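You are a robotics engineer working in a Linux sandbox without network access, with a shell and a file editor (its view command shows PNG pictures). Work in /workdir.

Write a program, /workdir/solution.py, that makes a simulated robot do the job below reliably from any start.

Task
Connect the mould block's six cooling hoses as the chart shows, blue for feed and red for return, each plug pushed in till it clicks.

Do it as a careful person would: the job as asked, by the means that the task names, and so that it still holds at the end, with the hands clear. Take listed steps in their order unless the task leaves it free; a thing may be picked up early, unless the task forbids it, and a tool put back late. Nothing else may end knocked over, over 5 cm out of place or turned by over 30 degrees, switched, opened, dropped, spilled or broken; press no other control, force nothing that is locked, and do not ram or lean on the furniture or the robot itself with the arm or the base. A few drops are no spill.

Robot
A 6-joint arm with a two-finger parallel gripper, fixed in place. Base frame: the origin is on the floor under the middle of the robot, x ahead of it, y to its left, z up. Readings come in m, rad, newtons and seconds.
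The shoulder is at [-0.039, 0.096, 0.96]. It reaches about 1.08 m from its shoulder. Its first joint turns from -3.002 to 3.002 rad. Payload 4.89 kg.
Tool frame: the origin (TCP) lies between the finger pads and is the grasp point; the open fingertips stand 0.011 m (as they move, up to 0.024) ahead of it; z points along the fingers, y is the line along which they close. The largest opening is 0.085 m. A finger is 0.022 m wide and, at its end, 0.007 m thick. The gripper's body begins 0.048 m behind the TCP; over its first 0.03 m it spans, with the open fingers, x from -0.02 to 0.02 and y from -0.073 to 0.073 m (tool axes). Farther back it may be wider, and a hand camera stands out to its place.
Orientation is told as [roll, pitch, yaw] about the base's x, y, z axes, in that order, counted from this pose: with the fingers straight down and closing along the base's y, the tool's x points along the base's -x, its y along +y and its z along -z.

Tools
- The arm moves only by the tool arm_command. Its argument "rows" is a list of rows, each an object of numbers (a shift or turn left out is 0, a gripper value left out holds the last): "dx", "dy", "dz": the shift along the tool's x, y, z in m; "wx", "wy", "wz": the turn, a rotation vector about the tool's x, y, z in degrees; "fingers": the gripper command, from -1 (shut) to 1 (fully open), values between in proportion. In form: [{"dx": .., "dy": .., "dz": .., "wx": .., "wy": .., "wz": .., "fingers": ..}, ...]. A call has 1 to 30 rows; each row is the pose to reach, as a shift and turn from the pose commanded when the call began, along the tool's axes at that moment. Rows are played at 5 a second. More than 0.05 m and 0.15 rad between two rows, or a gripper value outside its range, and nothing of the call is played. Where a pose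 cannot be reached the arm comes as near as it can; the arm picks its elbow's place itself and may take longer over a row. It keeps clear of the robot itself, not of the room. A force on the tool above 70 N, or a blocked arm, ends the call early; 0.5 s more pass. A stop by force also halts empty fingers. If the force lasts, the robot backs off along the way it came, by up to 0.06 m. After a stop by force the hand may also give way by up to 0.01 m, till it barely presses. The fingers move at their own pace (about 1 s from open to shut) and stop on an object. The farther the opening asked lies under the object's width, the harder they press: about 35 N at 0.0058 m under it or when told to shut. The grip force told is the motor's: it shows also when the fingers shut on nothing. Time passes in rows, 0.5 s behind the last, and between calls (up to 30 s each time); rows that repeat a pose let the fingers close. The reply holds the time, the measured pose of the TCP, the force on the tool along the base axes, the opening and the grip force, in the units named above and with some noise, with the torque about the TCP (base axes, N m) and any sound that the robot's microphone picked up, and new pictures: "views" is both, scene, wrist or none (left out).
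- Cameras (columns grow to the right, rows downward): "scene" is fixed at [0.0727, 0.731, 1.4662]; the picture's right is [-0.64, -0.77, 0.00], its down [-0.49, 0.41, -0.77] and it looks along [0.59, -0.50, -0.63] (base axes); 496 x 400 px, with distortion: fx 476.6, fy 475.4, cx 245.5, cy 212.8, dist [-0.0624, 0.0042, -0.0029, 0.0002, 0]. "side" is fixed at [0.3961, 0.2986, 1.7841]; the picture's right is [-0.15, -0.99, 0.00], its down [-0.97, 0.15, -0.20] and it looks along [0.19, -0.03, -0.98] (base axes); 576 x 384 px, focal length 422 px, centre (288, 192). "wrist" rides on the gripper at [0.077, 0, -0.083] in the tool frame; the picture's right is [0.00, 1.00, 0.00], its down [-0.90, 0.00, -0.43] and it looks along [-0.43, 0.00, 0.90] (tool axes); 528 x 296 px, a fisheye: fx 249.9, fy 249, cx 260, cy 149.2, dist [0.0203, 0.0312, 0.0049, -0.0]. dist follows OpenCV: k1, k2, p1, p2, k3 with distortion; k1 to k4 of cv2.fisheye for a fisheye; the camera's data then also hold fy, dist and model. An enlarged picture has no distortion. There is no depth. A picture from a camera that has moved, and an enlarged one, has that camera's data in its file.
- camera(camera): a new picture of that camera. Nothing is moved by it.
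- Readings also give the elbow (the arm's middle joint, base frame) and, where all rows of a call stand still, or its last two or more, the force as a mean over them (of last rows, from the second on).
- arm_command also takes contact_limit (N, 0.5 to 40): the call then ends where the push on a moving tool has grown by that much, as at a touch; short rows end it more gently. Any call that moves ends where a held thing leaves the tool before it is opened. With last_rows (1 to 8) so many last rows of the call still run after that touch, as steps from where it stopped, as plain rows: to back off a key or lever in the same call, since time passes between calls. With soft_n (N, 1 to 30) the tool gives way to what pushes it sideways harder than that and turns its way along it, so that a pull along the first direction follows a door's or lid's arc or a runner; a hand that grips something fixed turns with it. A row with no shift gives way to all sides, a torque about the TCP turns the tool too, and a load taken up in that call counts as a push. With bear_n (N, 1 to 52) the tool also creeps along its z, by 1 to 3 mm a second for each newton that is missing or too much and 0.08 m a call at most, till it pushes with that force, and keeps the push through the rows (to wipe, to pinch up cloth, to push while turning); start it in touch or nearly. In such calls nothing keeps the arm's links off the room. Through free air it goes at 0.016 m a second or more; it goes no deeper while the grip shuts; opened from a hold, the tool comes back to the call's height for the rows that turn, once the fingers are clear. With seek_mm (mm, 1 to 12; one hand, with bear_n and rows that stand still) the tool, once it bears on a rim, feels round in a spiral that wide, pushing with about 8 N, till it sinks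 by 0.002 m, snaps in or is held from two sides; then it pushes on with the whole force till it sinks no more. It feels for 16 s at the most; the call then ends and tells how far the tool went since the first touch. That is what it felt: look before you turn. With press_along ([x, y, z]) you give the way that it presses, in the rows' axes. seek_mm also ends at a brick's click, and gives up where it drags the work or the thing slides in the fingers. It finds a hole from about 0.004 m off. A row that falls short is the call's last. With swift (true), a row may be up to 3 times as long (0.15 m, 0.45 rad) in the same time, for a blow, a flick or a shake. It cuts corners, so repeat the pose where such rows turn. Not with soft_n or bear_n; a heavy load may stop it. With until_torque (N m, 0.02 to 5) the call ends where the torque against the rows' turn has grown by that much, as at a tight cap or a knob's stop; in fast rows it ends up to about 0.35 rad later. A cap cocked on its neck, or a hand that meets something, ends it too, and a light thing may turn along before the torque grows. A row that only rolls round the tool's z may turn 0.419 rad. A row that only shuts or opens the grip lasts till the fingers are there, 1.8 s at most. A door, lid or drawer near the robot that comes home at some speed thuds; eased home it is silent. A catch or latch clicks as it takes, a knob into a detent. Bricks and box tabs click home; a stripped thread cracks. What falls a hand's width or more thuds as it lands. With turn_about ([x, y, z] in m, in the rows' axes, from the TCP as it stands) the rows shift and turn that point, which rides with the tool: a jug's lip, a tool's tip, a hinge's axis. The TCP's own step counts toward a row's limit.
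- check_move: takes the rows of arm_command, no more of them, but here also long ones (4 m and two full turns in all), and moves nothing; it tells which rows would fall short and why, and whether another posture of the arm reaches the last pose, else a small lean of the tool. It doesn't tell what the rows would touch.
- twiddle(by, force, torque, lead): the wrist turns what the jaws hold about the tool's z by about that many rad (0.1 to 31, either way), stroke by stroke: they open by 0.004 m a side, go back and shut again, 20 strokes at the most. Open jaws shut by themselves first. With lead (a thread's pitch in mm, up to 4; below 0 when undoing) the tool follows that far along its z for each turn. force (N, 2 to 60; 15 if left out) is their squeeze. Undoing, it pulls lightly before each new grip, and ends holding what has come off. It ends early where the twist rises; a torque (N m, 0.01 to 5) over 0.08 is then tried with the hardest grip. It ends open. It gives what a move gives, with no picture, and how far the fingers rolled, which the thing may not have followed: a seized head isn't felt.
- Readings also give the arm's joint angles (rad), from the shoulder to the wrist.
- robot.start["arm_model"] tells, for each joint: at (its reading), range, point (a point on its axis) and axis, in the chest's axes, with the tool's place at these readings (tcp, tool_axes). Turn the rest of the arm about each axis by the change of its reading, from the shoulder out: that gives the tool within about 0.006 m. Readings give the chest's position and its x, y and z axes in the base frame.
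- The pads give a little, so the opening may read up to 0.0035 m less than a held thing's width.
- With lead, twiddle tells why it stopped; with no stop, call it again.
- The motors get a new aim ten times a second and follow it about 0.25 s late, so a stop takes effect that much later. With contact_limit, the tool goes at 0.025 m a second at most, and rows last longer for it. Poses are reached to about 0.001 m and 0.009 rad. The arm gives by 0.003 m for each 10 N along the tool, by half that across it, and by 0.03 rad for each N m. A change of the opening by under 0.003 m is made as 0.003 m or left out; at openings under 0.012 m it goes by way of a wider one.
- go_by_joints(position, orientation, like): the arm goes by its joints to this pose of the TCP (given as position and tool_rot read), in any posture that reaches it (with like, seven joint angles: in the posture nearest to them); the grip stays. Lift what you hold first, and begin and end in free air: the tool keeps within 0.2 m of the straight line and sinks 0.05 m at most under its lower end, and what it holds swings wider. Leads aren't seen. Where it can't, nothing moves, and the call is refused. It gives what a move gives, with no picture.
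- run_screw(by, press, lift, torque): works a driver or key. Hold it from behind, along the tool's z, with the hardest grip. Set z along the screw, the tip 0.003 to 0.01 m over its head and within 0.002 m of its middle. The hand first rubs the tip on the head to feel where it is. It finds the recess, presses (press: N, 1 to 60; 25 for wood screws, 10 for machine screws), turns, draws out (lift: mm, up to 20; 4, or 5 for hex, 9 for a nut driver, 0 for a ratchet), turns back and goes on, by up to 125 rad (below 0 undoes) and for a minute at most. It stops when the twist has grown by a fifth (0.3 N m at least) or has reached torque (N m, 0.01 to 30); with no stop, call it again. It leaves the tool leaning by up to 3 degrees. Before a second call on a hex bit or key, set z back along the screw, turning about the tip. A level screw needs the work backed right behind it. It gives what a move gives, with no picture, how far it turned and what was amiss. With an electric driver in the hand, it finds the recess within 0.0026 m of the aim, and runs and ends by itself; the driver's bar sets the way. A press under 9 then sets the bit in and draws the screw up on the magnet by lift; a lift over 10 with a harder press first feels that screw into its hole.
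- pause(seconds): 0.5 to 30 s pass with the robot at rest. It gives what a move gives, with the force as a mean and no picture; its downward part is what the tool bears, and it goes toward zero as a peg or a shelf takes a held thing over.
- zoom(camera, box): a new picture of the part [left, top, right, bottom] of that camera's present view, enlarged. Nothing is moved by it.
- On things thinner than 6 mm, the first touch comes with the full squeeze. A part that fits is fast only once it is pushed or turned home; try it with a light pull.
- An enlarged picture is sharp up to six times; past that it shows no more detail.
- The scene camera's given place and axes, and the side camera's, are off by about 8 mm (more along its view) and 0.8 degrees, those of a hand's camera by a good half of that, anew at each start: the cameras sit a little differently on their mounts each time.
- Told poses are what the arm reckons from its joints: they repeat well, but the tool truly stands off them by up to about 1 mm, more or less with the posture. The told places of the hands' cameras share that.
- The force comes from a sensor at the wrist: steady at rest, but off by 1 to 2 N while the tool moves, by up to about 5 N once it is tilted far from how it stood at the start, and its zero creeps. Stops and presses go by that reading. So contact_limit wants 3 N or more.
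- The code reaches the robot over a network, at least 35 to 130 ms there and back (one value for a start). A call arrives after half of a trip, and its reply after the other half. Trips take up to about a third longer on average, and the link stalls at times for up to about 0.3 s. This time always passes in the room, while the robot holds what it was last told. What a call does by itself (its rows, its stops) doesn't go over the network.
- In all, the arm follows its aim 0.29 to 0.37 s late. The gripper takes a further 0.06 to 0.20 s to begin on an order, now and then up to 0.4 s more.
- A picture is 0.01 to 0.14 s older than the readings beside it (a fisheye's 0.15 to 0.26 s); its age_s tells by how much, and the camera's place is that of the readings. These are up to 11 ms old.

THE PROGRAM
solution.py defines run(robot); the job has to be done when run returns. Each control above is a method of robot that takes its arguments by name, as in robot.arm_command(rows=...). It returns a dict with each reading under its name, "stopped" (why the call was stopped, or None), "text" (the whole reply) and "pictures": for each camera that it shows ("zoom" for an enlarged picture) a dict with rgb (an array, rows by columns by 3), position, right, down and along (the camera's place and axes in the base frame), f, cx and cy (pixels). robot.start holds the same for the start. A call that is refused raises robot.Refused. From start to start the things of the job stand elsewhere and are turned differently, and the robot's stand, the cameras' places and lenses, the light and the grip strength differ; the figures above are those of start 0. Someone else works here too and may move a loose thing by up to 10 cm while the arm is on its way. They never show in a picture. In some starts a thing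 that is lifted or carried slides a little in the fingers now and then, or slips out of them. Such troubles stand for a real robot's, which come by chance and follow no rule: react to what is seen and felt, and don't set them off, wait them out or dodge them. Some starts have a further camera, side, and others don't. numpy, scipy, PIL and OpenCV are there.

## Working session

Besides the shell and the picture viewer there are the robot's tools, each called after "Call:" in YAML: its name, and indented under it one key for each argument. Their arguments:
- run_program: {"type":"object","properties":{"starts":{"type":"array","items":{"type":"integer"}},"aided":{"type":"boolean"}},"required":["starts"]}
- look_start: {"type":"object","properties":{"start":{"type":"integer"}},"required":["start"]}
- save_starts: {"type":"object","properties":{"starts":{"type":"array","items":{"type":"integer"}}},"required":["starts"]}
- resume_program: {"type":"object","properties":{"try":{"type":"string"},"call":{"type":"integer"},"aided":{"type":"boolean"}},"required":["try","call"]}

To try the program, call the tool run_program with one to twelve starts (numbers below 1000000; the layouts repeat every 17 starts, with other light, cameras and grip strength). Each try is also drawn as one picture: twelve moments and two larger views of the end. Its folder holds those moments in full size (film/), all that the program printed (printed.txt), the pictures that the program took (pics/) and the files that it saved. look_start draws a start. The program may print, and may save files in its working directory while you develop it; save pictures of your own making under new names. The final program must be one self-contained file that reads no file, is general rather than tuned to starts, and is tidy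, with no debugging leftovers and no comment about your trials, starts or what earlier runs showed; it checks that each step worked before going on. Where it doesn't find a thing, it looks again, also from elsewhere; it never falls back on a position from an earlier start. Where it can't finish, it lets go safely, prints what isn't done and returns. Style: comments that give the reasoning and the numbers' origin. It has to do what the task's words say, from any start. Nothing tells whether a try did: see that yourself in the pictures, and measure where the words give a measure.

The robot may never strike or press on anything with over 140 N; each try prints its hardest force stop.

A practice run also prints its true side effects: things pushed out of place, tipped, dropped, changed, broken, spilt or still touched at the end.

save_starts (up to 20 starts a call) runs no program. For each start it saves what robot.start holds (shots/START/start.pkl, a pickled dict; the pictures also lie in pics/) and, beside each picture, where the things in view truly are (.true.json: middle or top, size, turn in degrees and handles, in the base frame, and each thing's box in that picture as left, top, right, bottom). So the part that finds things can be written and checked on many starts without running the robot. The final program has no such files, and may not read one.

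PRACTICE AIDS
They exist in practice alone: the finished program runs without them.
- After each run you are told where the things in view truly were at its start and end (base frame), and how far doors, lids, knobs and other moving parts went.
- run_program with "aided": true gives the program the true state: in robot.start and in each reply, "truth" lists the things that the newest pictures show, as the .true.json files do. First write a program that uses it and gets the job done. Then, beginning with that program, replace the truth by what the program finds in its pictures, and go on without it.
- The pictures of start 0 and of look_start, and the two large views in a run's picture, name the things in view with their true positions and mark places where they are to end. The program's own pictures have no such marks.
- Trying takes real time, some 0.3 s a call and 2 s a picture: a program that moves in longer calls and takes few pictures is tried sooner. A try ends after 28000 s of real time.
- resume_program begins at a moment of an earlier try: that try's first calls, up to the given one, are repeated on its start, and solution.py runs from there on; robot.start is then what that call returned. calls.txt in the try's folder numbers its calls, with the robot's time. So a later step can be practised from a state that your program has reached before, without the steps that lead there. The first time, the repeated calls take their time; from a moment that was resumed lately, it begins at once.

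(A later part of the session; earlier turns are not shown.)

Call:
run_program:
  starts: [34,36,37,38,42,49,57,64,44,58]
  aided: true

```text
start 34: the program ran to its end; ended at 823 s after 388 calls; force stops 0; side effects: none; picture: runs/024_start34/film.png
truly, at the start (base frame, m): blue hose middle [0.558, 0.585, 0.745]; blue hose plug middle [0.662, 0.564, 0.748], turned 65.0 degrees; blue hose plug middle [0.641, 0.519, 0.748], turned 65.0 degrees; blue hose middle [0.575, 0.426, 0.745]; blue hose plug middle [0.682, 0.426, 0.748], turned 77.0 degrees; blue hose plug middle [0.67, 0.377, 0.748], turned 77.0 degrees; blue hose middle [0.564, 0.278, 0.745]; blue hose plug middle [0.657, 0.33, 0.748], turned 106.0 degrees; blue hose plug middle [0.671, 0.282, 0.748], turned 106.0 degrees; red hose middle [0.586, 0.205, 0.747]; red hose plug middle [0.688, 0.232, 0.748], turned 91.0 degrees; red hose plug middle [0.69, 0.182, 0.749], turned 91.0 degrees; red hose middle [0.581, 0.143, 0.748]; red hose plug middle [0.675, 0.102, 0.749], turned 54.0 degrees; red hose plug middle [0.661, 0.076, 0.748], turned 63.0 degrees; red hose middle [0.595, -0.042, 0.745]
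truly, at the end (base frame, m): blue hose middle [0.64, 0.402, 0.781]; blue hose plug middle [0.747, 0.425, 0.788], turned 90.0 degrees; blue hose plug middle [0.74, 0.375, 0.788], turned 91.0 degrees; blue hose middle [0.651, 0.424, 0.773]; blue hose plug middle [0.747, 0.514, 0.788], turned 92.0 degrees; blue hose plug middle [0.741, 0.331, 0.788], turned 89.0 degrees; blue hose middle [0.651, 0.378, 0.775]; blue hose plug middle [0.747, 0.469, 0.788], turned 92.0 degrees; blue hose plug middle [0.742, 0.286, 0.788], turned 89.0 degrees; red hose middle [0.663, 0.116, 0.775]; red hose plug middle [0.743, 0.239, 0.788], turned 94.0 degrees; red hose plug middle [0.747, -0.004, 0.788], turned 88.0 degrees; red hose middle [0.644, 0.093, 0.781]; red hose plug middle [0.745, 0.15, 0.788], turned 92.0 degrees; red hose plug middle [0.747, 0.04, 0.788], turned 90.0 degrees; red hose middle [0.644, 0.138, 0.778]
All six hoses are connected as the chart shows.

start 36: the program ran to its end; ended at 860 s after 402 calls; force stops 0; side effects: none; picture: runs/024_start36/film.png
truly, at the start (base frame, m): blue hose middle [0.644, 0.447, 0.745]; blue hose plug middle [0.744, 0.482, 0.748], turned 96.0 degrees; blue hose plug middle [0.75, 0.433, 0.748], turned 96.0 degrees; blue hose middle [0.66, 0.349, 0.745]; blue hose plug middle [0.765, 0.369, 0.748], turned 87.0 degrees; blue hose plug middle [0.762, 0.319, 0.748], turned 87.0 degrees; blue hose middle [0.745, 0.245, 0.748]; blue hose plug middle [0.84, 0.286, 0.748], turned 101.0 degrees; blue hose plug middle [0.85, 0.255, 0.748], turned 106.0 degrees; red hose middle [0.773, 0.195, 0.748]; red hose plug middle [0.877, 0.172, 0.749], turned 65.0 degrees; red hose plug middle [0.855, 0.128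, 0.748], turned 65.0 degrees; red hose middle [0.717, 0.081, 0.745]; red hose plug middle [0.823, 0.072, 0.748], turned 72.0 degrees; red hose plug middle [0.807, 0.024, 0.748], turned 72.0 degrees; red hose middle [0.646, -0.087, 0.745]
truly, at the end (base frame, m): blue hose middle [0.792, 0.343, 0.781]; blue hose plug middle [0.897, 0.375, 0.788], turned 90.0 degrees; blue hose plug middle [0.894, 0.309, 0.788], turned 91.0 degrees; blue hose middle [0.805, 0.365, 0.773]; blue hose plug middle [0.897, 0.464, 0.788], turned 92.0 degrees; blue hose plug middle [0.895, 0.265, 0.788], turned 89.0 degrees; blue hose middle [0.805, 0.32, 0.776]; blue hose plug middle [0.897, 0.419, 0.788], turned 92.0 degrees; blue hose plug middle [0.896, 0.22, 0.788], turned 89.0 degrees; red hose middle [0.794, 0.036, 0.78]; red hose plug middle [0.897, 0.084, 0.788], turned 91.0 degrees; red hose plug middle [0.897, -0.01, 0.788], turned 90.0 degrees; red hose middle [0.811, 0.059, 0.775]; red hose plug middle [0.896, 0.173, 0.788], turned 93.0 degrees; red hose plug middle [0.897, -0.054, 0.788], turned 88.0 degrees; red hose middle [0.795, 0.082, 0.778]
All six hoses are connected as the chart shows.

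start 37: the program ran to its end; ended at 1367 s after 590 calls; force stops 0; side effects: none; picture: runs/024_start37/film.png
truly, at the start (base frame, m): blue hose middle [0.696, 0.544, 0.745]; blue hose plug middle [0.802, 0.533, 0.748], turned 70.0 degrees; blue hose plug middle [0.785, 0.486, 0.748], turned 70.0 degrees; blue hose middle [0.705, 0.424, 0.745]; blue hose plug middle [0.807, 0.392, 0.748], turned 59.0 degrees; blue hose plug middle [0.782, 0.349, 0.748], turned 59.0 degrees; blue hose middle [0.704, 0.32, 0.745]; blue hose plug middle [0.807, 0.292, 0.748], turned 61.0 degrees; blue hose plug middle [0.783, 0.248, 0.748], turned 61.0 degrees; red hose middle [0.623, 0.123, 0.745]; red hose plug middle [0.713, 0.182, 0.748], turned 111.0 degrees; red hose plug middle [0.726, 0.139, 0.748], turned 112.0 degrees; red hose middle [0.642, -0.018, 0.756]; red hose plug middle [0.694, 0.067, 0.75], turned -20.0 degrees; red hose plug middle [0.717, 0.047, 0.749], turned -55.0 degrees; red hose middle [0.707, -0.005, 0.745]
truly, at the end (base frame, m): blue hose middle [0.755, 0.321, 0.778]; blue hose plug middle [0.847, 0.42, 0.788], turned 92.0 degrees; blue hose plug middle [0.848, 0.227, 0.788], turned 92.0 degrees; blue hose middle [0.754, 0.367, 0.775]; blue hose plug middle [0.847, 0.465, 0.788], turned 92.0 degrees; blue hose plug middle [0.845, 0.272, 0.788], turned 92.0 degrees; blue hose middle [0.741, 0.347, 0.782]; blue hose plug middle [0.847, 0.375, 0.788], turned 90.0 degrees; blue hose plug middle [0.842, 0.317, 0.788], turned 94.0 degrees; red hose middle [0.764, 0.062, 0.776]; red hose plug middle [0.851, 0.181, 0.788], turned 97.0 degrees; red hose plug middle [0.847, -0.054, 0.788], turned 88.0 degrees; red hose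 middle [0.749, 0.083, 0.779]; red hose plug middle [0.847, 0.035, 0.788], turned -90.0 degrees; red hose plug middle [0.854, 0.137, 0.788], turned -86.0 degrees; red hose middle [0.751, 0.027, 0.785]
All six hoses are connected as the chart shows.

start 38: the program ran to its end; ended at 885 s after 398 calls; force stops 0; side effects: none; picture: runs/024_start38/film.png
truly, at the start (base frame, m): blue hose middle [0.72, 0.589, 0.749]; blue hose plug middle [0.821, 0.587, 0.75], turned -83.0 degrees; blue hose plug middle [0.817, 0.559, 0.749], turned -115.0 degrees; blue hose middle [0.67, 0.446, 0.745]; blue hose plug middle [0.776, 0.451, 0.748], turned 79.0 degrees; blue hose plug middle [0.767, 0.396, 0.748], turned 76.0 degrees; blue hose middle [0.68, 0.348, 0.745]; blue hose plug middle [0.783, 0.322, 0.748], turned 62.0 degrees; blue hose plug middle [0.76, 0.277, 0.748], turned 62.0 degrees; red hose middle [0.675, 0.207, 0.745]; red hose plug middle [0.781, 0.216, 0.748], turned 81.0 degrees; red hose plug middle [0.773, 0.166, 0.748], turned 81.0 degrees; red hose middle [0.683, 0.085, 0.745]; red hose plug middle [0.785, 0.116, 0.748], turned 93.0 degrees; red hose plug middle [0.787, 0.066, 0.748], turned 93.0 degrees; red hose middle [0.672, -0.002, 0.745]
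truly, at the end (base frame, m): blue hose middle [0.743, 0.397, 0.786]; blue hose plug middle [0.847, 0.368, 0.788], turned -91.0 degrees; blue hose plug middle [0.847, 0.425, 0.788], turned -90.0 degrees; blue hose middle [0.754, 0.418, 0.776]; blue hose plug middle [0.847, 0.514, 0.788], turned 92.0 degrees; blue hose plug middle [0.847, 0.323, 0.788], turned 88.0 degrees; blue hose middle [0.754, 0.373, 0.78]; blue hose plug middle [0.847, 0.469, 0.788], turned 92.0 degrees; blue hose plug middle [0.847, 0.278, 0.788], turned 88.0 degrees; red hose middle [0.763, 0.113, 0.775]; red hose plug middle [0.847, 0.231, 0.788], turned 93.0 degrees; red hose plug middle [0.847, -0.004, 0.788], turned 88.0 degrees; red hose middle [0.745, 0.091, 0.786]; red hose plug middle [0.847, 0.04, 0.788], turned -90.0 degrees; red hose plug middle [0.847, 0.142, 0.788], turned -89.0 degrees; red hose middle [0.745, 0.136, 0.78]
All six hoses are connected as the chart shows.

start 42: the program ran to its end; ended at 828 s after 375 calls; force stops 0; side effects: none; picture: runs/024_start42/film.png
truly, at the start (base frame, m): blue hose middle [0.634, 0.472, 0.754]; blue hose plug middle [0.734, 0.461, 0.749], turned -90.0 degrees; blue hose plug middle [0.718, 0.417, 0.749], turned -132.0 degrees; blue hose middle [0.68, 0.42, 0.745]; blue hose plug middle [0.783, 0.391, 0.748], turned 60.0 degrees; blue hose plug middle [0.759, 0.347, 0.748], turned 61.0 degrees; blue hose middle [0.634, 0.234, 0.745]; blue hose plug middle [0.73, 0.28, 0.748], turned 102.0 degrees; blue hose plug middle [0.74, 0.231, 0.748], turned 102.0 degrees; red hose middle [0.644, 0.142, 0.745]; red hose plug middle [0.742, 0.18, 0.748], turned 98.0 degrees; red hose plug middle [0.749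, 0.132, 0.748], turned 98.0 degrees; red hose middle [0.708, 0.07, 0.745]; red hose plug middle [0.815, 0.067, 0.748], turned 75.0 degrees; red hose plug middle [0.801, 0.019, 0.748], turned 75.0 degrees; red hose middle [0.574, -0.041, 0.745]
truly, at the end (base frame, m): blue hose middle [0.765, 0.366, 0.776]; blue hose plug middle [0.847, 0.464, 0.788], turned -87.0 degrees; blue hose plug middle [0.847, 0.274, 0.788], turned -92.0 degrees; blue hose middle [0.743, 0.343, 0.786]; blue hose plug middle [0.847, 0.375, 0.788], turned 89.0 degrees; blue hose plug middle [0.847, 0.318, 0.788], turned 90.0 degrees; blue hose middle [0.755, 0.329, 0.774]; blue hose plug middle [0.847, 0.42, 0.788], turned 92.0 degrees; blue hose plug middle [0.847, 0.229, 0.788], turned 87.0 degrees; red hose middle [0.745, 0.086, 0.778]; red hose plug middle [0.847, 0.137, 0.788], turned 91.0 degrees; red hose plug middle [0.847, 0.036, 0.788], turned 89.0 degrees; red hose middle [0.763, 0.064, 0.775]; red hose plug middle [0.847, 0.182, 0.788], turned 93.0 degrees; red hose plug middle [0.847, -0.054, 0.788], turned 87.0 degrees; red hose middle [0.745, 0.041, 0.781]
All six hoses are connected as the chart shows.

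start 49: the program ran to its end; ended at 831 s after 394 calls; force stops 0; side effects: none; picture: runs/024_start49/film.png
truly, at the start (base frame, m): blue hose middle [0.588, 0.501, 0.747]; blue hose plug middle [0.627, 0.6, 0.755], turned 146.0 degrees; blue hose plug middle [0.668, 0.571, 0.749], turned 145.0 degrees; blue hose middle [0.641, 0.573, 0.745]; blue hose plug middle [0.745, 0.593, 0.748], turned 87.0 degrees; blue hose plug middle [0.743, 0.543, 0.748], turned 88.0 degrees; blue hose middle [0.626, 0.371, 0.745]; blue hose plug middle [0.714, 0.43, 0.748], turned 110.0 degrees; blue hose plug middle [0.732, 0.383, 0.748], turned 110.0 degrees; red hose middle [0.642, 0.272, 0.745]; red hose plug middle [0.731, 0.328, 0.748], turned 108.0 degrees; red hose plug middle [0.748, 0.281, 0.748], turned 109.0 degrees; red hose middle [0.58, 0.19, 0.745]; red hose plug middle [0.683, 0.199, 0.748], turned 82.0 degrees; red hose plug middle [0.682, 0.167, 0.748], turned 90.0 degrees; red hose middle [0.576, 0.091, 0.745]
truly, at the end (base frame, m): blue hose middle [0.706, 0.473, 0.777]; blue hose plug middle [0.797, 0.569, 0.788], turned 92.0 degrees; blue hose plug middle [0.8, 0.377, 0.788], turned 87.0 degrees; blue hose middle [0.696, 0.496, 0.781]; blue hose plug middle [0.797, 0.525, 0.788], turned 90.0 degrees; blue hose plug middle [0.801, 0.467, 0.788], turned 89.0 degrees; blue hose middle [0.707, 0.517, 0.774]; blue hose plug middle [0.797, 0.614, 0.788], turned 92.0 degrees; blue hose plug middle [0.8, 0.422, 0.788], turned 88.0 degrees; red hose middle [0.714, 0.213, 0.775]; red hose plug middle [0.799, 0.33, 0.788], turned 92.0 degrees; red hose plug middle [0.797, 0.096, 0.788], turned 88.0 degrees; red hose middle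 [0.696, 0.237, 0.778]; red hose plug middle [0.799, 0.286, 0.788], turned 90.0 degrees; red hose plug middle [0.796, 0.185, 0.788], turned 89.0 degrees; red hose middle [0.696, 0.191, 0.781]
All six hoses are connected as the chart shows.

start 57: the program ran to its end; ended at 869 s after 398 calls; force stops 0; side effects: none; picture: runs/024_start57/film.png
truly, at the start (base frame, m): blue hose middle [0.532, 0.628, 0.745]; blue hose plug middle [0.638, 0.624, 0.748], turned 74.0 degrees; blue hose plug middle [0.625, 0.575, 0.748], turned 74.0 degrees; blue hose middle [0.567, 0.462, 0.745]; blue hose plug middle [0.652, 0.525, 0.748], turned 113.0 degrees; blue hose plug middle [0.673, 0.476, 0.748], turned 111.0 degrees; blue hose middle [0.6, 0.398, 0.747]; blue hose plug middle [0.706, 0.402, 0.749], turned 79.0 degrees; blue hose plug middle [0.699, 0.36, 0.748], turned 83.0 degrees; red hose middle [0.543, 0.334, 0.745]; red hose plug middle [0.649, 0.33, 0.748], turned 74.0 degrees; red hose plug middle [0.635, 0.281, 0.748], turned 74.0 degrees; red hose middle [0.593, 0.176, 0.753]; red hose plug middle [0.69, 0.213, 0.749], turned 97.0 degrees; red hose plug middle [0.698, 0.182, 0.748], turned 105.0 degrees; red hose middle [0.529, 0.131, 0.747]
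truly, at the end (base frame, m): blue hose middle [0.657, 0.471, 0.777]; blue hose plug middle [0.747, 0.569, 0.788], turned 92.0 degrees; blue hose plug middle [0.751, 0.38, 0.788], turned 94.0 degrees; blue hose middle [0.641, 0.496, 0.782]; blue hose plug middle [0.747, 0.525, 0.788], turned 90.0 degrees; blue hose plug middle [0.743, 0.469, 0.788], turned 95.0 degrees; blue hose middle [0.655, 0.518, 0.775]; blue hose plug middle [0.747, 0.614, 0.788], turned 92.0 degrees; blue hose plug middle [0.747, 0.425, 0.788], turned 94.0 degrees; red hose middle [0.668, 0.214, 0.775]; red hose plug middle [0.756, 0.334, 0.788], turned 98.0 degrees; red hose plug middle [0.747, 0.096, 0.788], turned 88.0 degrees; red hose middle [0.654, 0.195, 0.781]; red hose plug middle [0.765, 0.245, 0.788], turned 96.0 degrees; red hose plug middle [0.747, 0.14, 0.788], turned 90.0 degrees; red hose middle [0.652, 0.238, 0.778]
All six hoses are connected as the chart shows.

start 64: the program ran to its end; ended at 1109 s after 494 calls; force stops 0; side effects: none; picture: runs/024_start64/film.png
truly, at the start (base frame, m): blue hose middle [0.473, 0.462, 0.745]; blue hose plug middle [0.57, 0.505, 0.748], turned 100.0 degrees; blue hose plug middle [0.579, 0.455, 0.748], turned 100.0 degrees; blue hose middle [0.464, 0.33, 0.748]; blue hose plug middle [0.558, 0.379, 0.749], turned 104.0 degrees; blue hose plug middle [0.57, 0.334, 0.748], turned 106.0 degrees; blue hose middle [0.489, 0.317, 0.754]; blue hose plug middle [0.519, 0.218, 0.749], turned -156.0 degrees; blue hose plug middle [0.495, 0.218, 0.75], turned 171.0 degrees; red hose middle [0.534, 0.154, 0.745]; red hose plug middle [0.635, 0.186, 0.748], turned 94.0 degrees; red hose plug middle [0.638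, 0.136, 0.748], turned 94.0 degrees; red hose middle [0.472, 0.068, 0.745]; red hose plug middle [0.577, 0.079, 0.748], turned 83.0 degrees; red hose plug middle [0.571, 0.029, 0.748], turned 82.0 degrees; red hose middle [0.479, -0.023, 0.745]
truly, at the end (base frame, m): blue hose middle [0.603, 0.364, 0.775]; blue hose plug middle [0.697, 0.465, 0.788], turned 92.0 degrees; blue hose plug middle [0.691, 0.264, 0.788], turned 90.0 degrees; blue hose middle [0.603, 0.32, 0.785]; blue hose plug middle [0.692, 0.219, 0.788], turned -91.0 degrees; blue hose plug middle [0.697, 0.42, 0.788], turned -88.0 degrees; blue hose middle [0.59, 0.344, 0.788]; blue hose plug middle [0.689, 0.308, 0.788], turned -88.0 degrees; blue hose plug middle [0.697, 0.375, 0.788], turned -90.0 degrees; red hose middle [0.594, 0.035, 0.781]; red hose plug middle [0.696, 0.083, 0.788], turned 92.0 degrees; red hose plug middle [0.697, -0.01, 0.788], turned 90.0 degrees; red hose middle [0.609, 0.058, 0.775]; red hose plug middle [0.693, 0.172, 0.788], turned 94.0 degrees; red hose plug middle [0.697, -0.054, 0.788], turned 87.0 degrees; red hose middle [0.593, 0.08, 0.778]
All six hoses are connected as the chart shows.

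start 44: the program ran to its end; ended at 752 s after 359 calls; force stops 0; side effects: none; picture: runs/024_start44/film.png
truly, at the start (base frame, m): blue hose middle [0.642, 0.486, 0.745]; blue hose plug middle [0.747, 0.502, 0.748], turned 86.0 degrees; blue hose plug middle [0.743, 0.453, 0.748], turned 86.0 degrees; blue hose middle [0.589, 0.327, 0.745]; blue hose plug middle [0.69, 0.361, 0.748], turned 95.0 degrees; blue hose plug middle [0.695, 0.311, 0.748], turned 95.0 degrees; blue hose middle [0.693, 0.341, 0.752]; blue hose plug middle [0.794, 0.329, 0.748], turned 75.0 degrees; blue hose plug middle [0.781, 0.28, 0.748], turned 76.0 degrees; red hose middle [0.701, 0.146, 0.745]; red hose plug middle [0.799, 0.186, 0.748], turned 99.0 degrees; red hose plug middle [0.807, 0.136, 0.748], turned 99.0 degrees; red hose middle [0.602, 0.056, 0.745]; red hose plug middle [0.702, 0.091, 0.748], turned 96.0 degrees; red hose plug middle [0.707, 0.041, 0.748], turned 96.0 degrees; red hose middle [0.705, -0.124, 0.745]
truly, at the end (base frame, m): blue hose middle [0.754, 0.324, 0.779]; blue hose plug middle [0.847, 0.42, 0.788], turned 92.0 degrees; blue hose plug middle [0.847, 0.228, 0.788], turned 89.0 degrees; blue hose middle [0.743, 0.349, 0.785]; blue hose plug middle [0.847, 0.375, 0.788], turned 90.0 degrees; blue hose plug middle [0.847, 0.318, 0.788], turned 90.0 degrees; blue hose middle [0.754, 0.372, 0.776]; blue hose plug middle [0.847, 0.465, 0.788], turned 92.0 degrees; blue hose plug middle [0.847, 0.274, 0.788], turned 88.0 degrees; red hose middle [0.763, 0.063, 0.775]; red hose plug middle [0.847, 0.182, 0.788], turned 93.0 degrees; red hose plug middle [0.847, -0.054, 0.788], turned 88.0 degrees; red hose middle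 [0.745, 0.086, 0.778]; red hose plug middle [0.847, 0.138, 0.788], turned 91.0 degrees; red hose plug middle [0.847, 0.035, 0.788], turned 90.0 degrees; red hose middle [0.745, 0.041, 0.781]
All six hoses are connected as the chart shows.

start 58: the program ran to its end; ended at 1066 s after 461 calls; force stops 0; side effects: none; picture: runs/024_start58/film.png
truly, at the start (base frame, m): blue hose middle [0.608, 0.625, 0.745]; blue hose plug middle [0.714, 0.628, 0.748], turned 78.0 degrees; blue hose plug middle [0.704, 0.579, 0.748], turned 78.0 degrees; blue hose middle [0.656, 0.464, 0.745]; blue hose plug middle [0.746, 0.521, 0.748], turned 108.0 degrees; blue hose plug middle [0.763, 0.474, 0.748], turned 109.0 degrees; blue hose middle [0.673, 0.466, 0.752]; blue hose plug middle [0.736, 0.384, 0.749], turned 26.0 degrees; blue hose plug middle [0.717, 0.372, 0.749], turned 37.0 degrees; red hose middle [0.618, 0.274, 0.745]; red hose plug middle [0.71, 0.329, 0.748], turned 107.0 degrees; red hose plug middle [0.725, 0.281, 0.748], turned 108.0 degrees; red hose middle [0.653, 0.188, 0.745]; red hose plug middle [0.752, 0.228, 0.748], turned 98.0 degrees; red hose plug middle [0.759, 0.178, 0.748], turned 99.0 degrees; red hose middle [0.591, 0.102, 0.745]
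truly, at the end (base frame, m): blue hose middle [0.705, 0.519, 0.774]; blue hose plug middle [0.797, 0.615, 0.788], turned 91.0 degrees; blue hose plug middle [0.797, 0.424, 0.788], turned 88.0 degrees; blue hose middle [0.704, 0.474, 0.778]; blue hose plug middle [0.797, 0.57, 0.788], turned 91.0 degrees; blue hose plug middle [0.797, 0.379, 0.788], turned 88.0 degrees; blue hose middle [0.693, 0.496, 0.784]; blue hose plug middle [0.796, 0.468, 0.788], turned -90.0 degrees; blue hose plug middle [0.797, 0.525, 0.788], turned -90.0 degrees; red hose middle [0.695, 0.191, 0.786]; red hose plug middle [0.797, 0.14, 0.788], turned -90.0 degrees; red hose plug middle [0.797, 0.242, 0.788], turned -89.0 degrees; red hose middle [0.713, 0.214, 0.776]; red hose plug middle [0.796, 0.332, 0.788], turned 93.0 degrees; red hose plug middle [0.797, 0.096, 0.788], turned 87.0 degrees; red hose middle [0.695, 0.236, 0.779]
All six hoses are connected as the chart shows.
```

```bash
cd /workdir && ls && python3 dev/sum.py 024 | cut -c1-260 | head -120
```

```text
dev
pics
runs
shots
solution.py
src
start0
view
024_start34 D(-80) 6<-96,43> 4(75) E<80,35> 5(110) ASIDE@134 5(110) F<107,53> 1(-80) B<-92,34> 2(-75) C<-91,39> A(50) 3<31,22> |  hoses are connected as the chart shows.
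024_start36 D(-110) 6<-100,40> E(-80) 4<-90,39> 5(105) ASIDE@131 5(105) F<85,31> BLOCKED@195 1(-80) B<-90,34> PUSH@264:1/1.8 2(-80) C<-81,32> A(60) 3<44,27> |  hoses are connected as the chart shows.
024_start37 D(-80) 6<-91,26> BLOCKED@66 4(70) BLOCKED@93 SEEK@95:6.1>11.4 E<62,30> 5(105) ASIDE@131 5(105) DOUBT@179 F<121,80> MISHAP@191[something is in the fingers' way] F<124,81> ASIDE@198 F<132,102> ASIDE@216 F<134,135> ASIDE@233 UNPLUG@233:5 NOCLICK @241:
024_start38 D(-75) 6<-89,32> 4(75) E<81,36> 5(105) ASIDE@131 5(105) ASIDE@152 5(105) F<103,48> B(80) 1<88,32> C(110) 2<128,57> 3(-50) BLOCKED@355 SEEK@357:5.6>9.6 A<-60,29> BLOCKED@382 |  hoses are connected as the chart shows.
024_start42 D(-80) 6<-100,43> E(-80) 4<-91,41> 5(110) F<105,50> 1(-60) B<-36,27> 2(-75) C<-65,28> A(60) ASIDE@297 A(55) 3<59,34> |  hoses are connected as the chart shows.
024_start44 6(80) D<91,36> E(-80) 4<-90,41> BLOCKED@120 SEEK@122:5.6>9.8 5(110) BLOCKED@149 F<107,51> 1(-80) B<-105,64> 2(-75) C<-72,31> 3(-50) A<-41,29> BLOCKED@343 |  hoses are connected as the chart shows.
024_start49 6(80) D<86,31> 4(70) BLOCKED@97 E<81,37> BLOCKED@121 5(105) F<105,48> B(75) 1<90,32> DOUBT@245 2(-80) C<-90,39> DOUBT@307 3(-50) ASIDE@313 3(-55) A<-57,26> |  hoses are connected as the chart shows.
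024_start57 D(-80) 6<-95,25> 4(70) E<69,31> 5(105) ASIDE@131 5(105) F<109,56> 1(-80) B<-86,29> 2(-80) C<-80,34> A(50) ASIDE@318 A(50) 3<37,24> |  hoses are connected as the chart shows.
024_start58 6(80) D<92,33> E(-80) 4<-89,41> BLOCKED@118 5(105) ASIDE@128 5(105) ASIDE@149 5(110) F<107,60> 1(-55) B<-72,28> ASIDE@258 B<-114,215> 2(-75) ASIDE@304 2(-75) C<-83,34> A(55) ASIDE@383 A(55) 3<56,28> |  hoses are connected as the chart shows.
024_start64 6(80) BLOCKED@40 SEEK@42:5.6>9.6 D<92,37> E(-80) 4<-88,37> 5(105) ASIDE@130 5(105) F<104,43> BLOCKED@192 B(105) 1<97,41> C(110) ASIDE@262 DOUBT@283 DOUBT@289 DOUBT@301 2(-80) C<-1,29> ASIDE@341 UNPLUG@341:2 NOCLICK @349:pop C(110) 2<143,81> A(55) A
```

```bash
cd /workdir && wc -l src/*.py && cat dev/build.py && cat src/a_head.py src/b_arm.py
```

```text
  168 src/a_head.py
  129 src/b_arm.py
  250 src/c_rig.py
  321 src/d_hoses.py
  310 src/e_hand.py
  250 src/f_fitter.py
  207 src/g_job.py
 1635 total
"""python3 dev/build.py [main.py|-] [--final]: join the parts into solution.py"""
import sys,glob
parts=sorted(glob.glob('/workdir/src/*.py'))
s=''.join(open(p).read() for p in parts)
args=[a for a in sys.argv[1:] if not a.startswith('--')]
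if '--final' in sys.argv:
    s=''.join(l for l in s.splitlines(True) if not l.rstrip().endswith('#D'))
else:
    for a in args: s+='\n\n'+open(a).read()
    s+=open('/workdir/dev/rec.py').read()
compile(s,'solution.py','exec')
open('/workdir/solution.py','w').write(s); print(len(s.splitlines()),'lines')
import functools
import itertools
import math
from collections import Counter, namedtuple

import cv2
import numpy as np
from scipy import ndimage
from scipy.optimize import least_squares, linear_sum_assignment
from scipy.spatial import cKDTree
from scipy.spatial.distance import cdist
from scipy.spatial.transform import Rotation

# Sizes of the parts (m), measured by triangulation with the hand camera.
PITCH = 0.045                    # between neighbouring sockets of one part
SOCKET_HEIGHT = 0.048            # socket axis over the bench
BORE = 0.009                     # the dark mouth of a socket
PART_HEIGHT = 0.090              # block and manifolds alike
PARTS = {                        # sockets from left to right, colour, half width, depth
    "feed": ("123", "blue", 0.068, 0.045),
    "block": ("ABCDEF", "grey", 0.135, 0.090),
    "return": ("456", "red", 0.068, 0.045),
}
ROW_SPAN = 0.43                  # from the middle of one manifold to that of the other
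BENCH_GUESS = 0.74               # an ordinary bench; only the first looks are aimed by it

# A plug, along its axis from the middle of its coloured sleeve (+ toward the brass nose).
SLEEVE_R, SLEEVE_HALF = 0.0084, 0.013
NOSE_R, NOSE_TIP, TIP_R = 0.004, 0.029, 0.0023
FERRULE_R, FERRULE_END = 0.0051, -0.023
HOSE_R, HOSE_LENGTH = 0.0035, 0.332

UP = np.array([0.0, 0.0, 1.0])

Link = namedtuple("Link", "colour left right")   # one hose of the chart and its two sockets


class Failed(Exception):
    """The job can't be carried on."""


def unit(v):
    v = np.asarray(v, float)
    return v / (np.linalg.norm(v, axis=-1, keepdims=True) + 1e-12)


def level(heading):
    return np.array([math.cos(heading), math.sin(heading), 0.0])


def left_of(direction):
    return unit(np.cross(UP, direction))


def heading_of(direction):
    return math.atan2(direction[1], direction[0])


def wrap(angle):
    return (angle + math.pi) % (2 * math.pi) - math.pi


def disc(radius):
    size = 2 * max(1, int(round(radius))) + 1
    return cv2.getStructuringElement(cv2.MORPH_ELLIPSE, (size, size))


def sample(image, uv, outside=0.0):
    """Bilinear look-up of an image at an array of (column, row) points."""
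    grid = np.asarray(uv, np.float32).reshape(-1, uv.shape[-2] if uv.ndim > 1 else 1, 2)
    values = cv2.remap(image, grid, None, cv2.INTER_LINEAR, borderValue=(outside,) * 3)
    return values.reshape(uv.shape[:-1] + image.shape[2:])


def climb(score, start, spread, rounds=8, count=160):
    """Maximise score (rows of parameters to values) by drawing round the best trials so far."""
    random = np.random.default_rng(0)
    mean, shape = np.asarray(start, float), np.diag(np.square(spread))
    for _ in range(rounds):
        trials = np.vstack([mean, random.multivariate_normal(mean, shape, count, method="eigh")])
        best = trials[np.argsort(-score(trials))[:count // 8]]
        shape = 0.25 * shape + 0.75 * (best - mean).T @ (best - mean) / len(best)
        mean = best.mean(0)
    return mean


# ---------------------------------------------------------------- pictures

class View:
    """A picture with its camera. trim (shift, rotation vector) corrects the camera's mount."""

    def __init__(self, picture, trim=np.zeros(6)):
        self.picture = picture
        self.rgb = np.asarray(picture["rgb"])
        u, _, vt = np.linalg.svd(np.array([picture[k] for k in ("right", "down", "along")], float))
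        self.axes = Rotation.from_rotvec(trim[3:]).as_matrix() @ u @ vt
        self.origin = np.asarray(picture["position"], float) - trim[:3] @ self.axes
        self.f = float(picture["f"])
        self.focal = np.array([self.f, picture.get("fy", self.f)], float)
        self.centre = np.array([picture["cx"], picture["cy"]], float)
        self.model = picture.get("model") if picture.get("dist") is not None else None
        self.size = np.array(self.rgb.shape[1::-1])
        self.clear = np.ones(self.rgb.shape[:2], np.float32)     # 0 where the fingers are in the way
        self._tints = {}

    def project(self, points):
        q = (np.asarray(points) - self.origin) @ self.axes.T
        xy = q[..., :2] / np.maximum(q[..., 2:], 1e-4)
        if self.model:
            k = self.picture["dist"]
            r = np.linalg.norm(xy, axis=-1, keepdims=True) + 1e-9
            if self.model == "fisheye":
                t = np.arctan(r)
                xy = xy / r * t * (1 + k[0] * t**2 + k[1] * t**4 + k[2] * t**6 + k[3] * t**8)
            else:                            # the tangential terms are under a pixel
                xy = xy * (1 + k[0] * r**2 + k[1] * r**4 + k[4] * r**6)
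        return xy * self.focal + self.centre

    def rays(self, uv):
        uv = np.asarray(uv, float)
        if self.model:
            lens = np.array([[self.focal[0], 0, self.centre[0]], [0, self.focal[1], self.centre[1]], [0, 0, 1]])
            undo = cv2.fisheye.undistortPoints if self.model == "fisheye" else cv2.undistortPoints
            xy = undo(uv.reshape(-1, 1, 2), lens, np.asarray(self.picture["dist"], float)).reshape(uv.shape)
        else:
            xy = (uv - self.centre) / self.focal
        return unit(np.concatenate([xy, np.ones_like(xy[..., :1])], -1) @ self.axes)

    def on_plane(self, uv, point, normal=UP):
        d = self.rays(uv)
        return self.origin + d * ((point - self.origin) @ normal / (d @ normal))[..., None]

    def on_level(self, uv, z):
        return self.on_plane(uv, z * UP)

    def pixels_per_metre(self, points):
        return self.f / ((np.asarray(points) - self.origin) @ self.axes[2])

    def shows(self, uv, margin=0):
        return np.all((uv >= margin) & (uv <= self.size - 1 - margin), axis=-1) & (sample(self.clear, uv) > 0.5)

    def flat(self, image, middle, right, down, size, step):
        """An image of this view laid onto a rectangle in space, step metres to the pixel."""
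        across, along = (np.arange(-length / 2, length / 2, step) for length in size)
        return sample(image, self.project(middle + across[None, :, None] * right + along[:, None, None] * down))

    def contrast(self):
        """The picture for finding edges: hue counts in full, brightness (shading, shadows) by less."""
        r, g, b = np.moveaxis(cv2.GaussianBlur(self.rgb.astype(np.float32), (0, 0), 0.8), 2, 0)
        return np.dstack([r - g, b - g, 0.15 * (r + g + b)]) / np.float32(np.percentile(self.rgb, 75))

    def tint(self, colour):
        """How much each pixel has of a colour, 0 to 1, from ratios so that shade doesn't count."""
        if colour not in self._tints:
            rgb = cv2.GaussianBlur(self.rgb.astype(np.float32), (0, 0), 0.7)
            r, g, b = np.moveaxis(rgb / (rgb.sum(2, keepdims=True) + 24), 2, 0)
            if colour == "blue":             # hose 0.25, bench -0.05, black fingers 0
                t = (b - g - 0.02) / 0.18
            elif colour == "red":            # hose 0.45, bench -0.1; brass has much more green than blue
                t = (r - g - 1.2 * np.maximum(g - b - 0.04, 0) - 0.02) / 0.32
            elif colour == "brass":          # red and green both well over blue
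                t = (np.minimum(g - b, 0.7 * (r - b)) - 0.03) / 0.10
            else:                            # metal: brass that mirrors the hand or a face is merely dark
                dark = (0.6 - rgb[..., 1] / np.percentile(rgb[..., 1], 75)) / 0.25
                t = np.maximum(self.tint("brass"), np.minimum(dark, 0.75) - 1.5 * (self.tint("blue") + self.tint("red")))
            self._tints[colour] = np.clip(t, 0, 1).astype(np.float32)
        return self._tints[colour]


# ---------------------------------------------------------------- the arm

FINGERS_DOWN = np.diag([-1.0, 1.0, -1.0])
CAMERA_AT = np.array([0.077, 0.0, -0.083])       # in the tool frame, as told
CAMERA_ALONG = unit([-0.43, 0.0, 0.90])
WIDEST = 0.085

# Parts of the hand camera's picture to enlarge, as shares of its width and height.
WIDE_BOX = (0.21, 0.0, 0.78, 0.50)               # 75 degrees across, mostly clear of the fingers
FACE_BOX = (0.25, 0.0, 0.74, 0.68)               # 65 degrees across
NEAR_BOX = (0.32, 0.20, 0.66, 0.80)              # a plug just under the fingers
HELD_BOX = (0.37, 0.47, 0.616, 0.91)            # a held plug and the socket ahead of it


def hand(heading, lean=0.0, roll=0.0):
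    """Tool axes: camera on the robot's side, finger tips leaning forward by lean."""
    return Rotation.from_euler("ZYX", [heading, -lean, roll]).as_matrix() @ FINGERS_DOWN


def tip_reach(opening):
    """How far the tips stand ahead of the TCP: the told 11 mm open and 24 mm shut, on the linkage's arc."""
    return 0.024 - 0.013 * (opening / WIDEST) ** 2.2


def mask_fingers(view, pose, opening):
    half, tip = opening / 2, tip_reach(opening)
    for side in (-1, 1):
        corners = [(x, side * (half + out), tip - up) for x in (-0.011, 0.011)
                   for out, up in ((0.001, 0), (0.011, 0), (0.001, 0.04), (0.024, 0.045))]
        cv2.fillConvexPoly(view.clear, cv2.convexHull(np.int32(view.project(pose[0] + corners @ pose[1].T))), 0)
    return view


class Arm:
    """Moves in base coordinates. A pose is (TCP position, tool axes as columns)."""

    def __init__(self, robot):
        self.robot = robot
        self.reading = robot.start
        self.aim = self.pose                 # rows count from the commanded pose, so keep it
        self.trim = np.zeros(6)
        self.jaws_middle = 0.0               # where along the tool's y the camera sees it
        self.sounds = ""
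        self.frame = np.array(robot.start["pictures"]["wrist"]["rgb"].shape[1::-1])
        # The arm's lengths, from its model: three parallel joints between a turning base and an offset wrist.
        model = robot.start["arm_model"]
        point, axis, tcp = (np.array(model[k], float) for k in ("point", "axis", "tcp"))
        wrist = point[6] + axis[6] * ((point[5] - point[6]) @ axis[6])
        self.base = np.array(robot.start["chest position"]) + point[0]
        self.span = sum(np.linalg.norm(np.cross(point[j] - point[i], axis[1])) for i, j in ((1, 3), (3, 4)))
        self.offset = (wrist - point[0]) @ axis[1]
        self.knuckle = np.linalg.norm(np.cross(wrist - point[4], axis[1]))
        self.hand_length = np.linalg.norm(tcp - wrist)

    @property
    def pose(self):
        axes = Rotation.from_euler("xyz", self.reading["tool_rot"]).as_matrix() @ FINGERS_DOWN
        return np.array(self.reading["position"], float), axes

    @property
    def force(self):
        return np.array(self.reading.get("mean force") or self.reading["ft_force"], float)

    @property
    def width(self):
        return self.reading["width"]

    def spare(self, pose):
        """How much further upper arm and forearm could stretch at this pose (m); below 0 it is out of reach."""
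        wrist = pose[0] - self.hand_length * pose[1][:, 2] - self.base
        radius = max(np.linalg.norm(wrist[:2]), self.offset + 1e-3)
        across = left_of(level(heading_of(wrist) - math.asin(self.offset / radius)))
        return self.span - np.linalg.norm(wrist - self.offset * across + self.knuckle * unit(np.cross(across, pose[1][:, 2])))

    def rows(self, poses):
        place, axes = self.aim
        keys = ("dx", "dy", "dz", "wx", "wy", "wz")
        return [dict(zip(keys, map(float, np.r_[axes.T @ (p - place), Rotation.from_matrix(axes.T @ a).as_rotvec(True)])))
                for p, a in poses]

    def go(self, *poses, opening=None, stride=0.045, hold=0, **options):
        """Go in straight lines through the poses. True unless the move was cut short."""
        path, (place, axes) = [], self.aim
        for goal, goal_axes in poses:
            turn = Rotation.from_matrix(axes.T @ goal_axes).as_rotvec()
            # A row may be 0.05 m and 0.15 rad long; slow moves turn slowly too.
            steps = max(1, math.ceil(max(np.linalg.norm(goal - place) / stride,
                                         np.linalg.norm(turn) / min(0.13, 6 * stride))))
            path += [(place + (goal - place) * k / steps, axes @ Rotation.from_rotvec(turn * k / steps).as_matrix())
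                     for k in range(1, steps + 1)]
            place, axes = goal, goal_axes
        path += [(place, axes)] * (hold if path else max(hold, 1))
        self.sounds = ""
        while path:
            part, path = path[:30], path[30:]
            rows = self.rows(part)
            if opening is not None:
                rows = [dict(row, fingers=float(np.clip(2 * opening / WIDEST - 1, -1, 1))) for row in rows]
            self.reading = self.robot.arm_command(rows=rows, **options)
            self.sounds += "".join(line for line in self.reading["text"].splitlines() if line.startswith("heard"))
            self.aim = part[-1]
            # A stop changes the aim by an untold amount. So count from the pose read, where the arm has settled unloaded.
            settled = (hold > 1 and not path) or math.dist(self.pose[0], self.aim[0]) > 0.0025
            if self.reading["stopped"] or "bear_n" in options or (settled and np.linalg.norm(self.force) < 4):
                self.aim = self.pose
            if self.reading["stopped"]:
                return False
        return True

    def shifted(self, shift):
        return self.aim[0] + shift, self.aim[1]

    def picture(self, box):
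        """An enlarged picture from the hand camera. End the move before it with hold rows: pictures lag."""
        box = [int(round(v)) for v in np.array(box) * np.tile(self.frame, 2)]
        view = View(self.robot.zoom(camera="wrist", box=box)["pictures"]["zoom"], self.trim)
        return mask_fingers(view, self.pose, self.width)

    def look(self, target, distance, box, heading, lean, roll=0.0, spin=0.0):
        """Picture target from a distance, leaning more than asked where the arm is too short."""
        for more in np.arange(0, 0.8, 0.05):
            axes = hand(heading, lean + more, roll) @ Rotation.from_rotvec(spin * CAMERA_ALONG).as_matrix()
            pose = target - axes @ (distance * CAMERA_ALONG + CAMERA_AT), axes
            if self.spare(pose) > 0.01:
                break
        self.go(pose, hold=3, opening=WIDEST)
        return self.picture(box)
```

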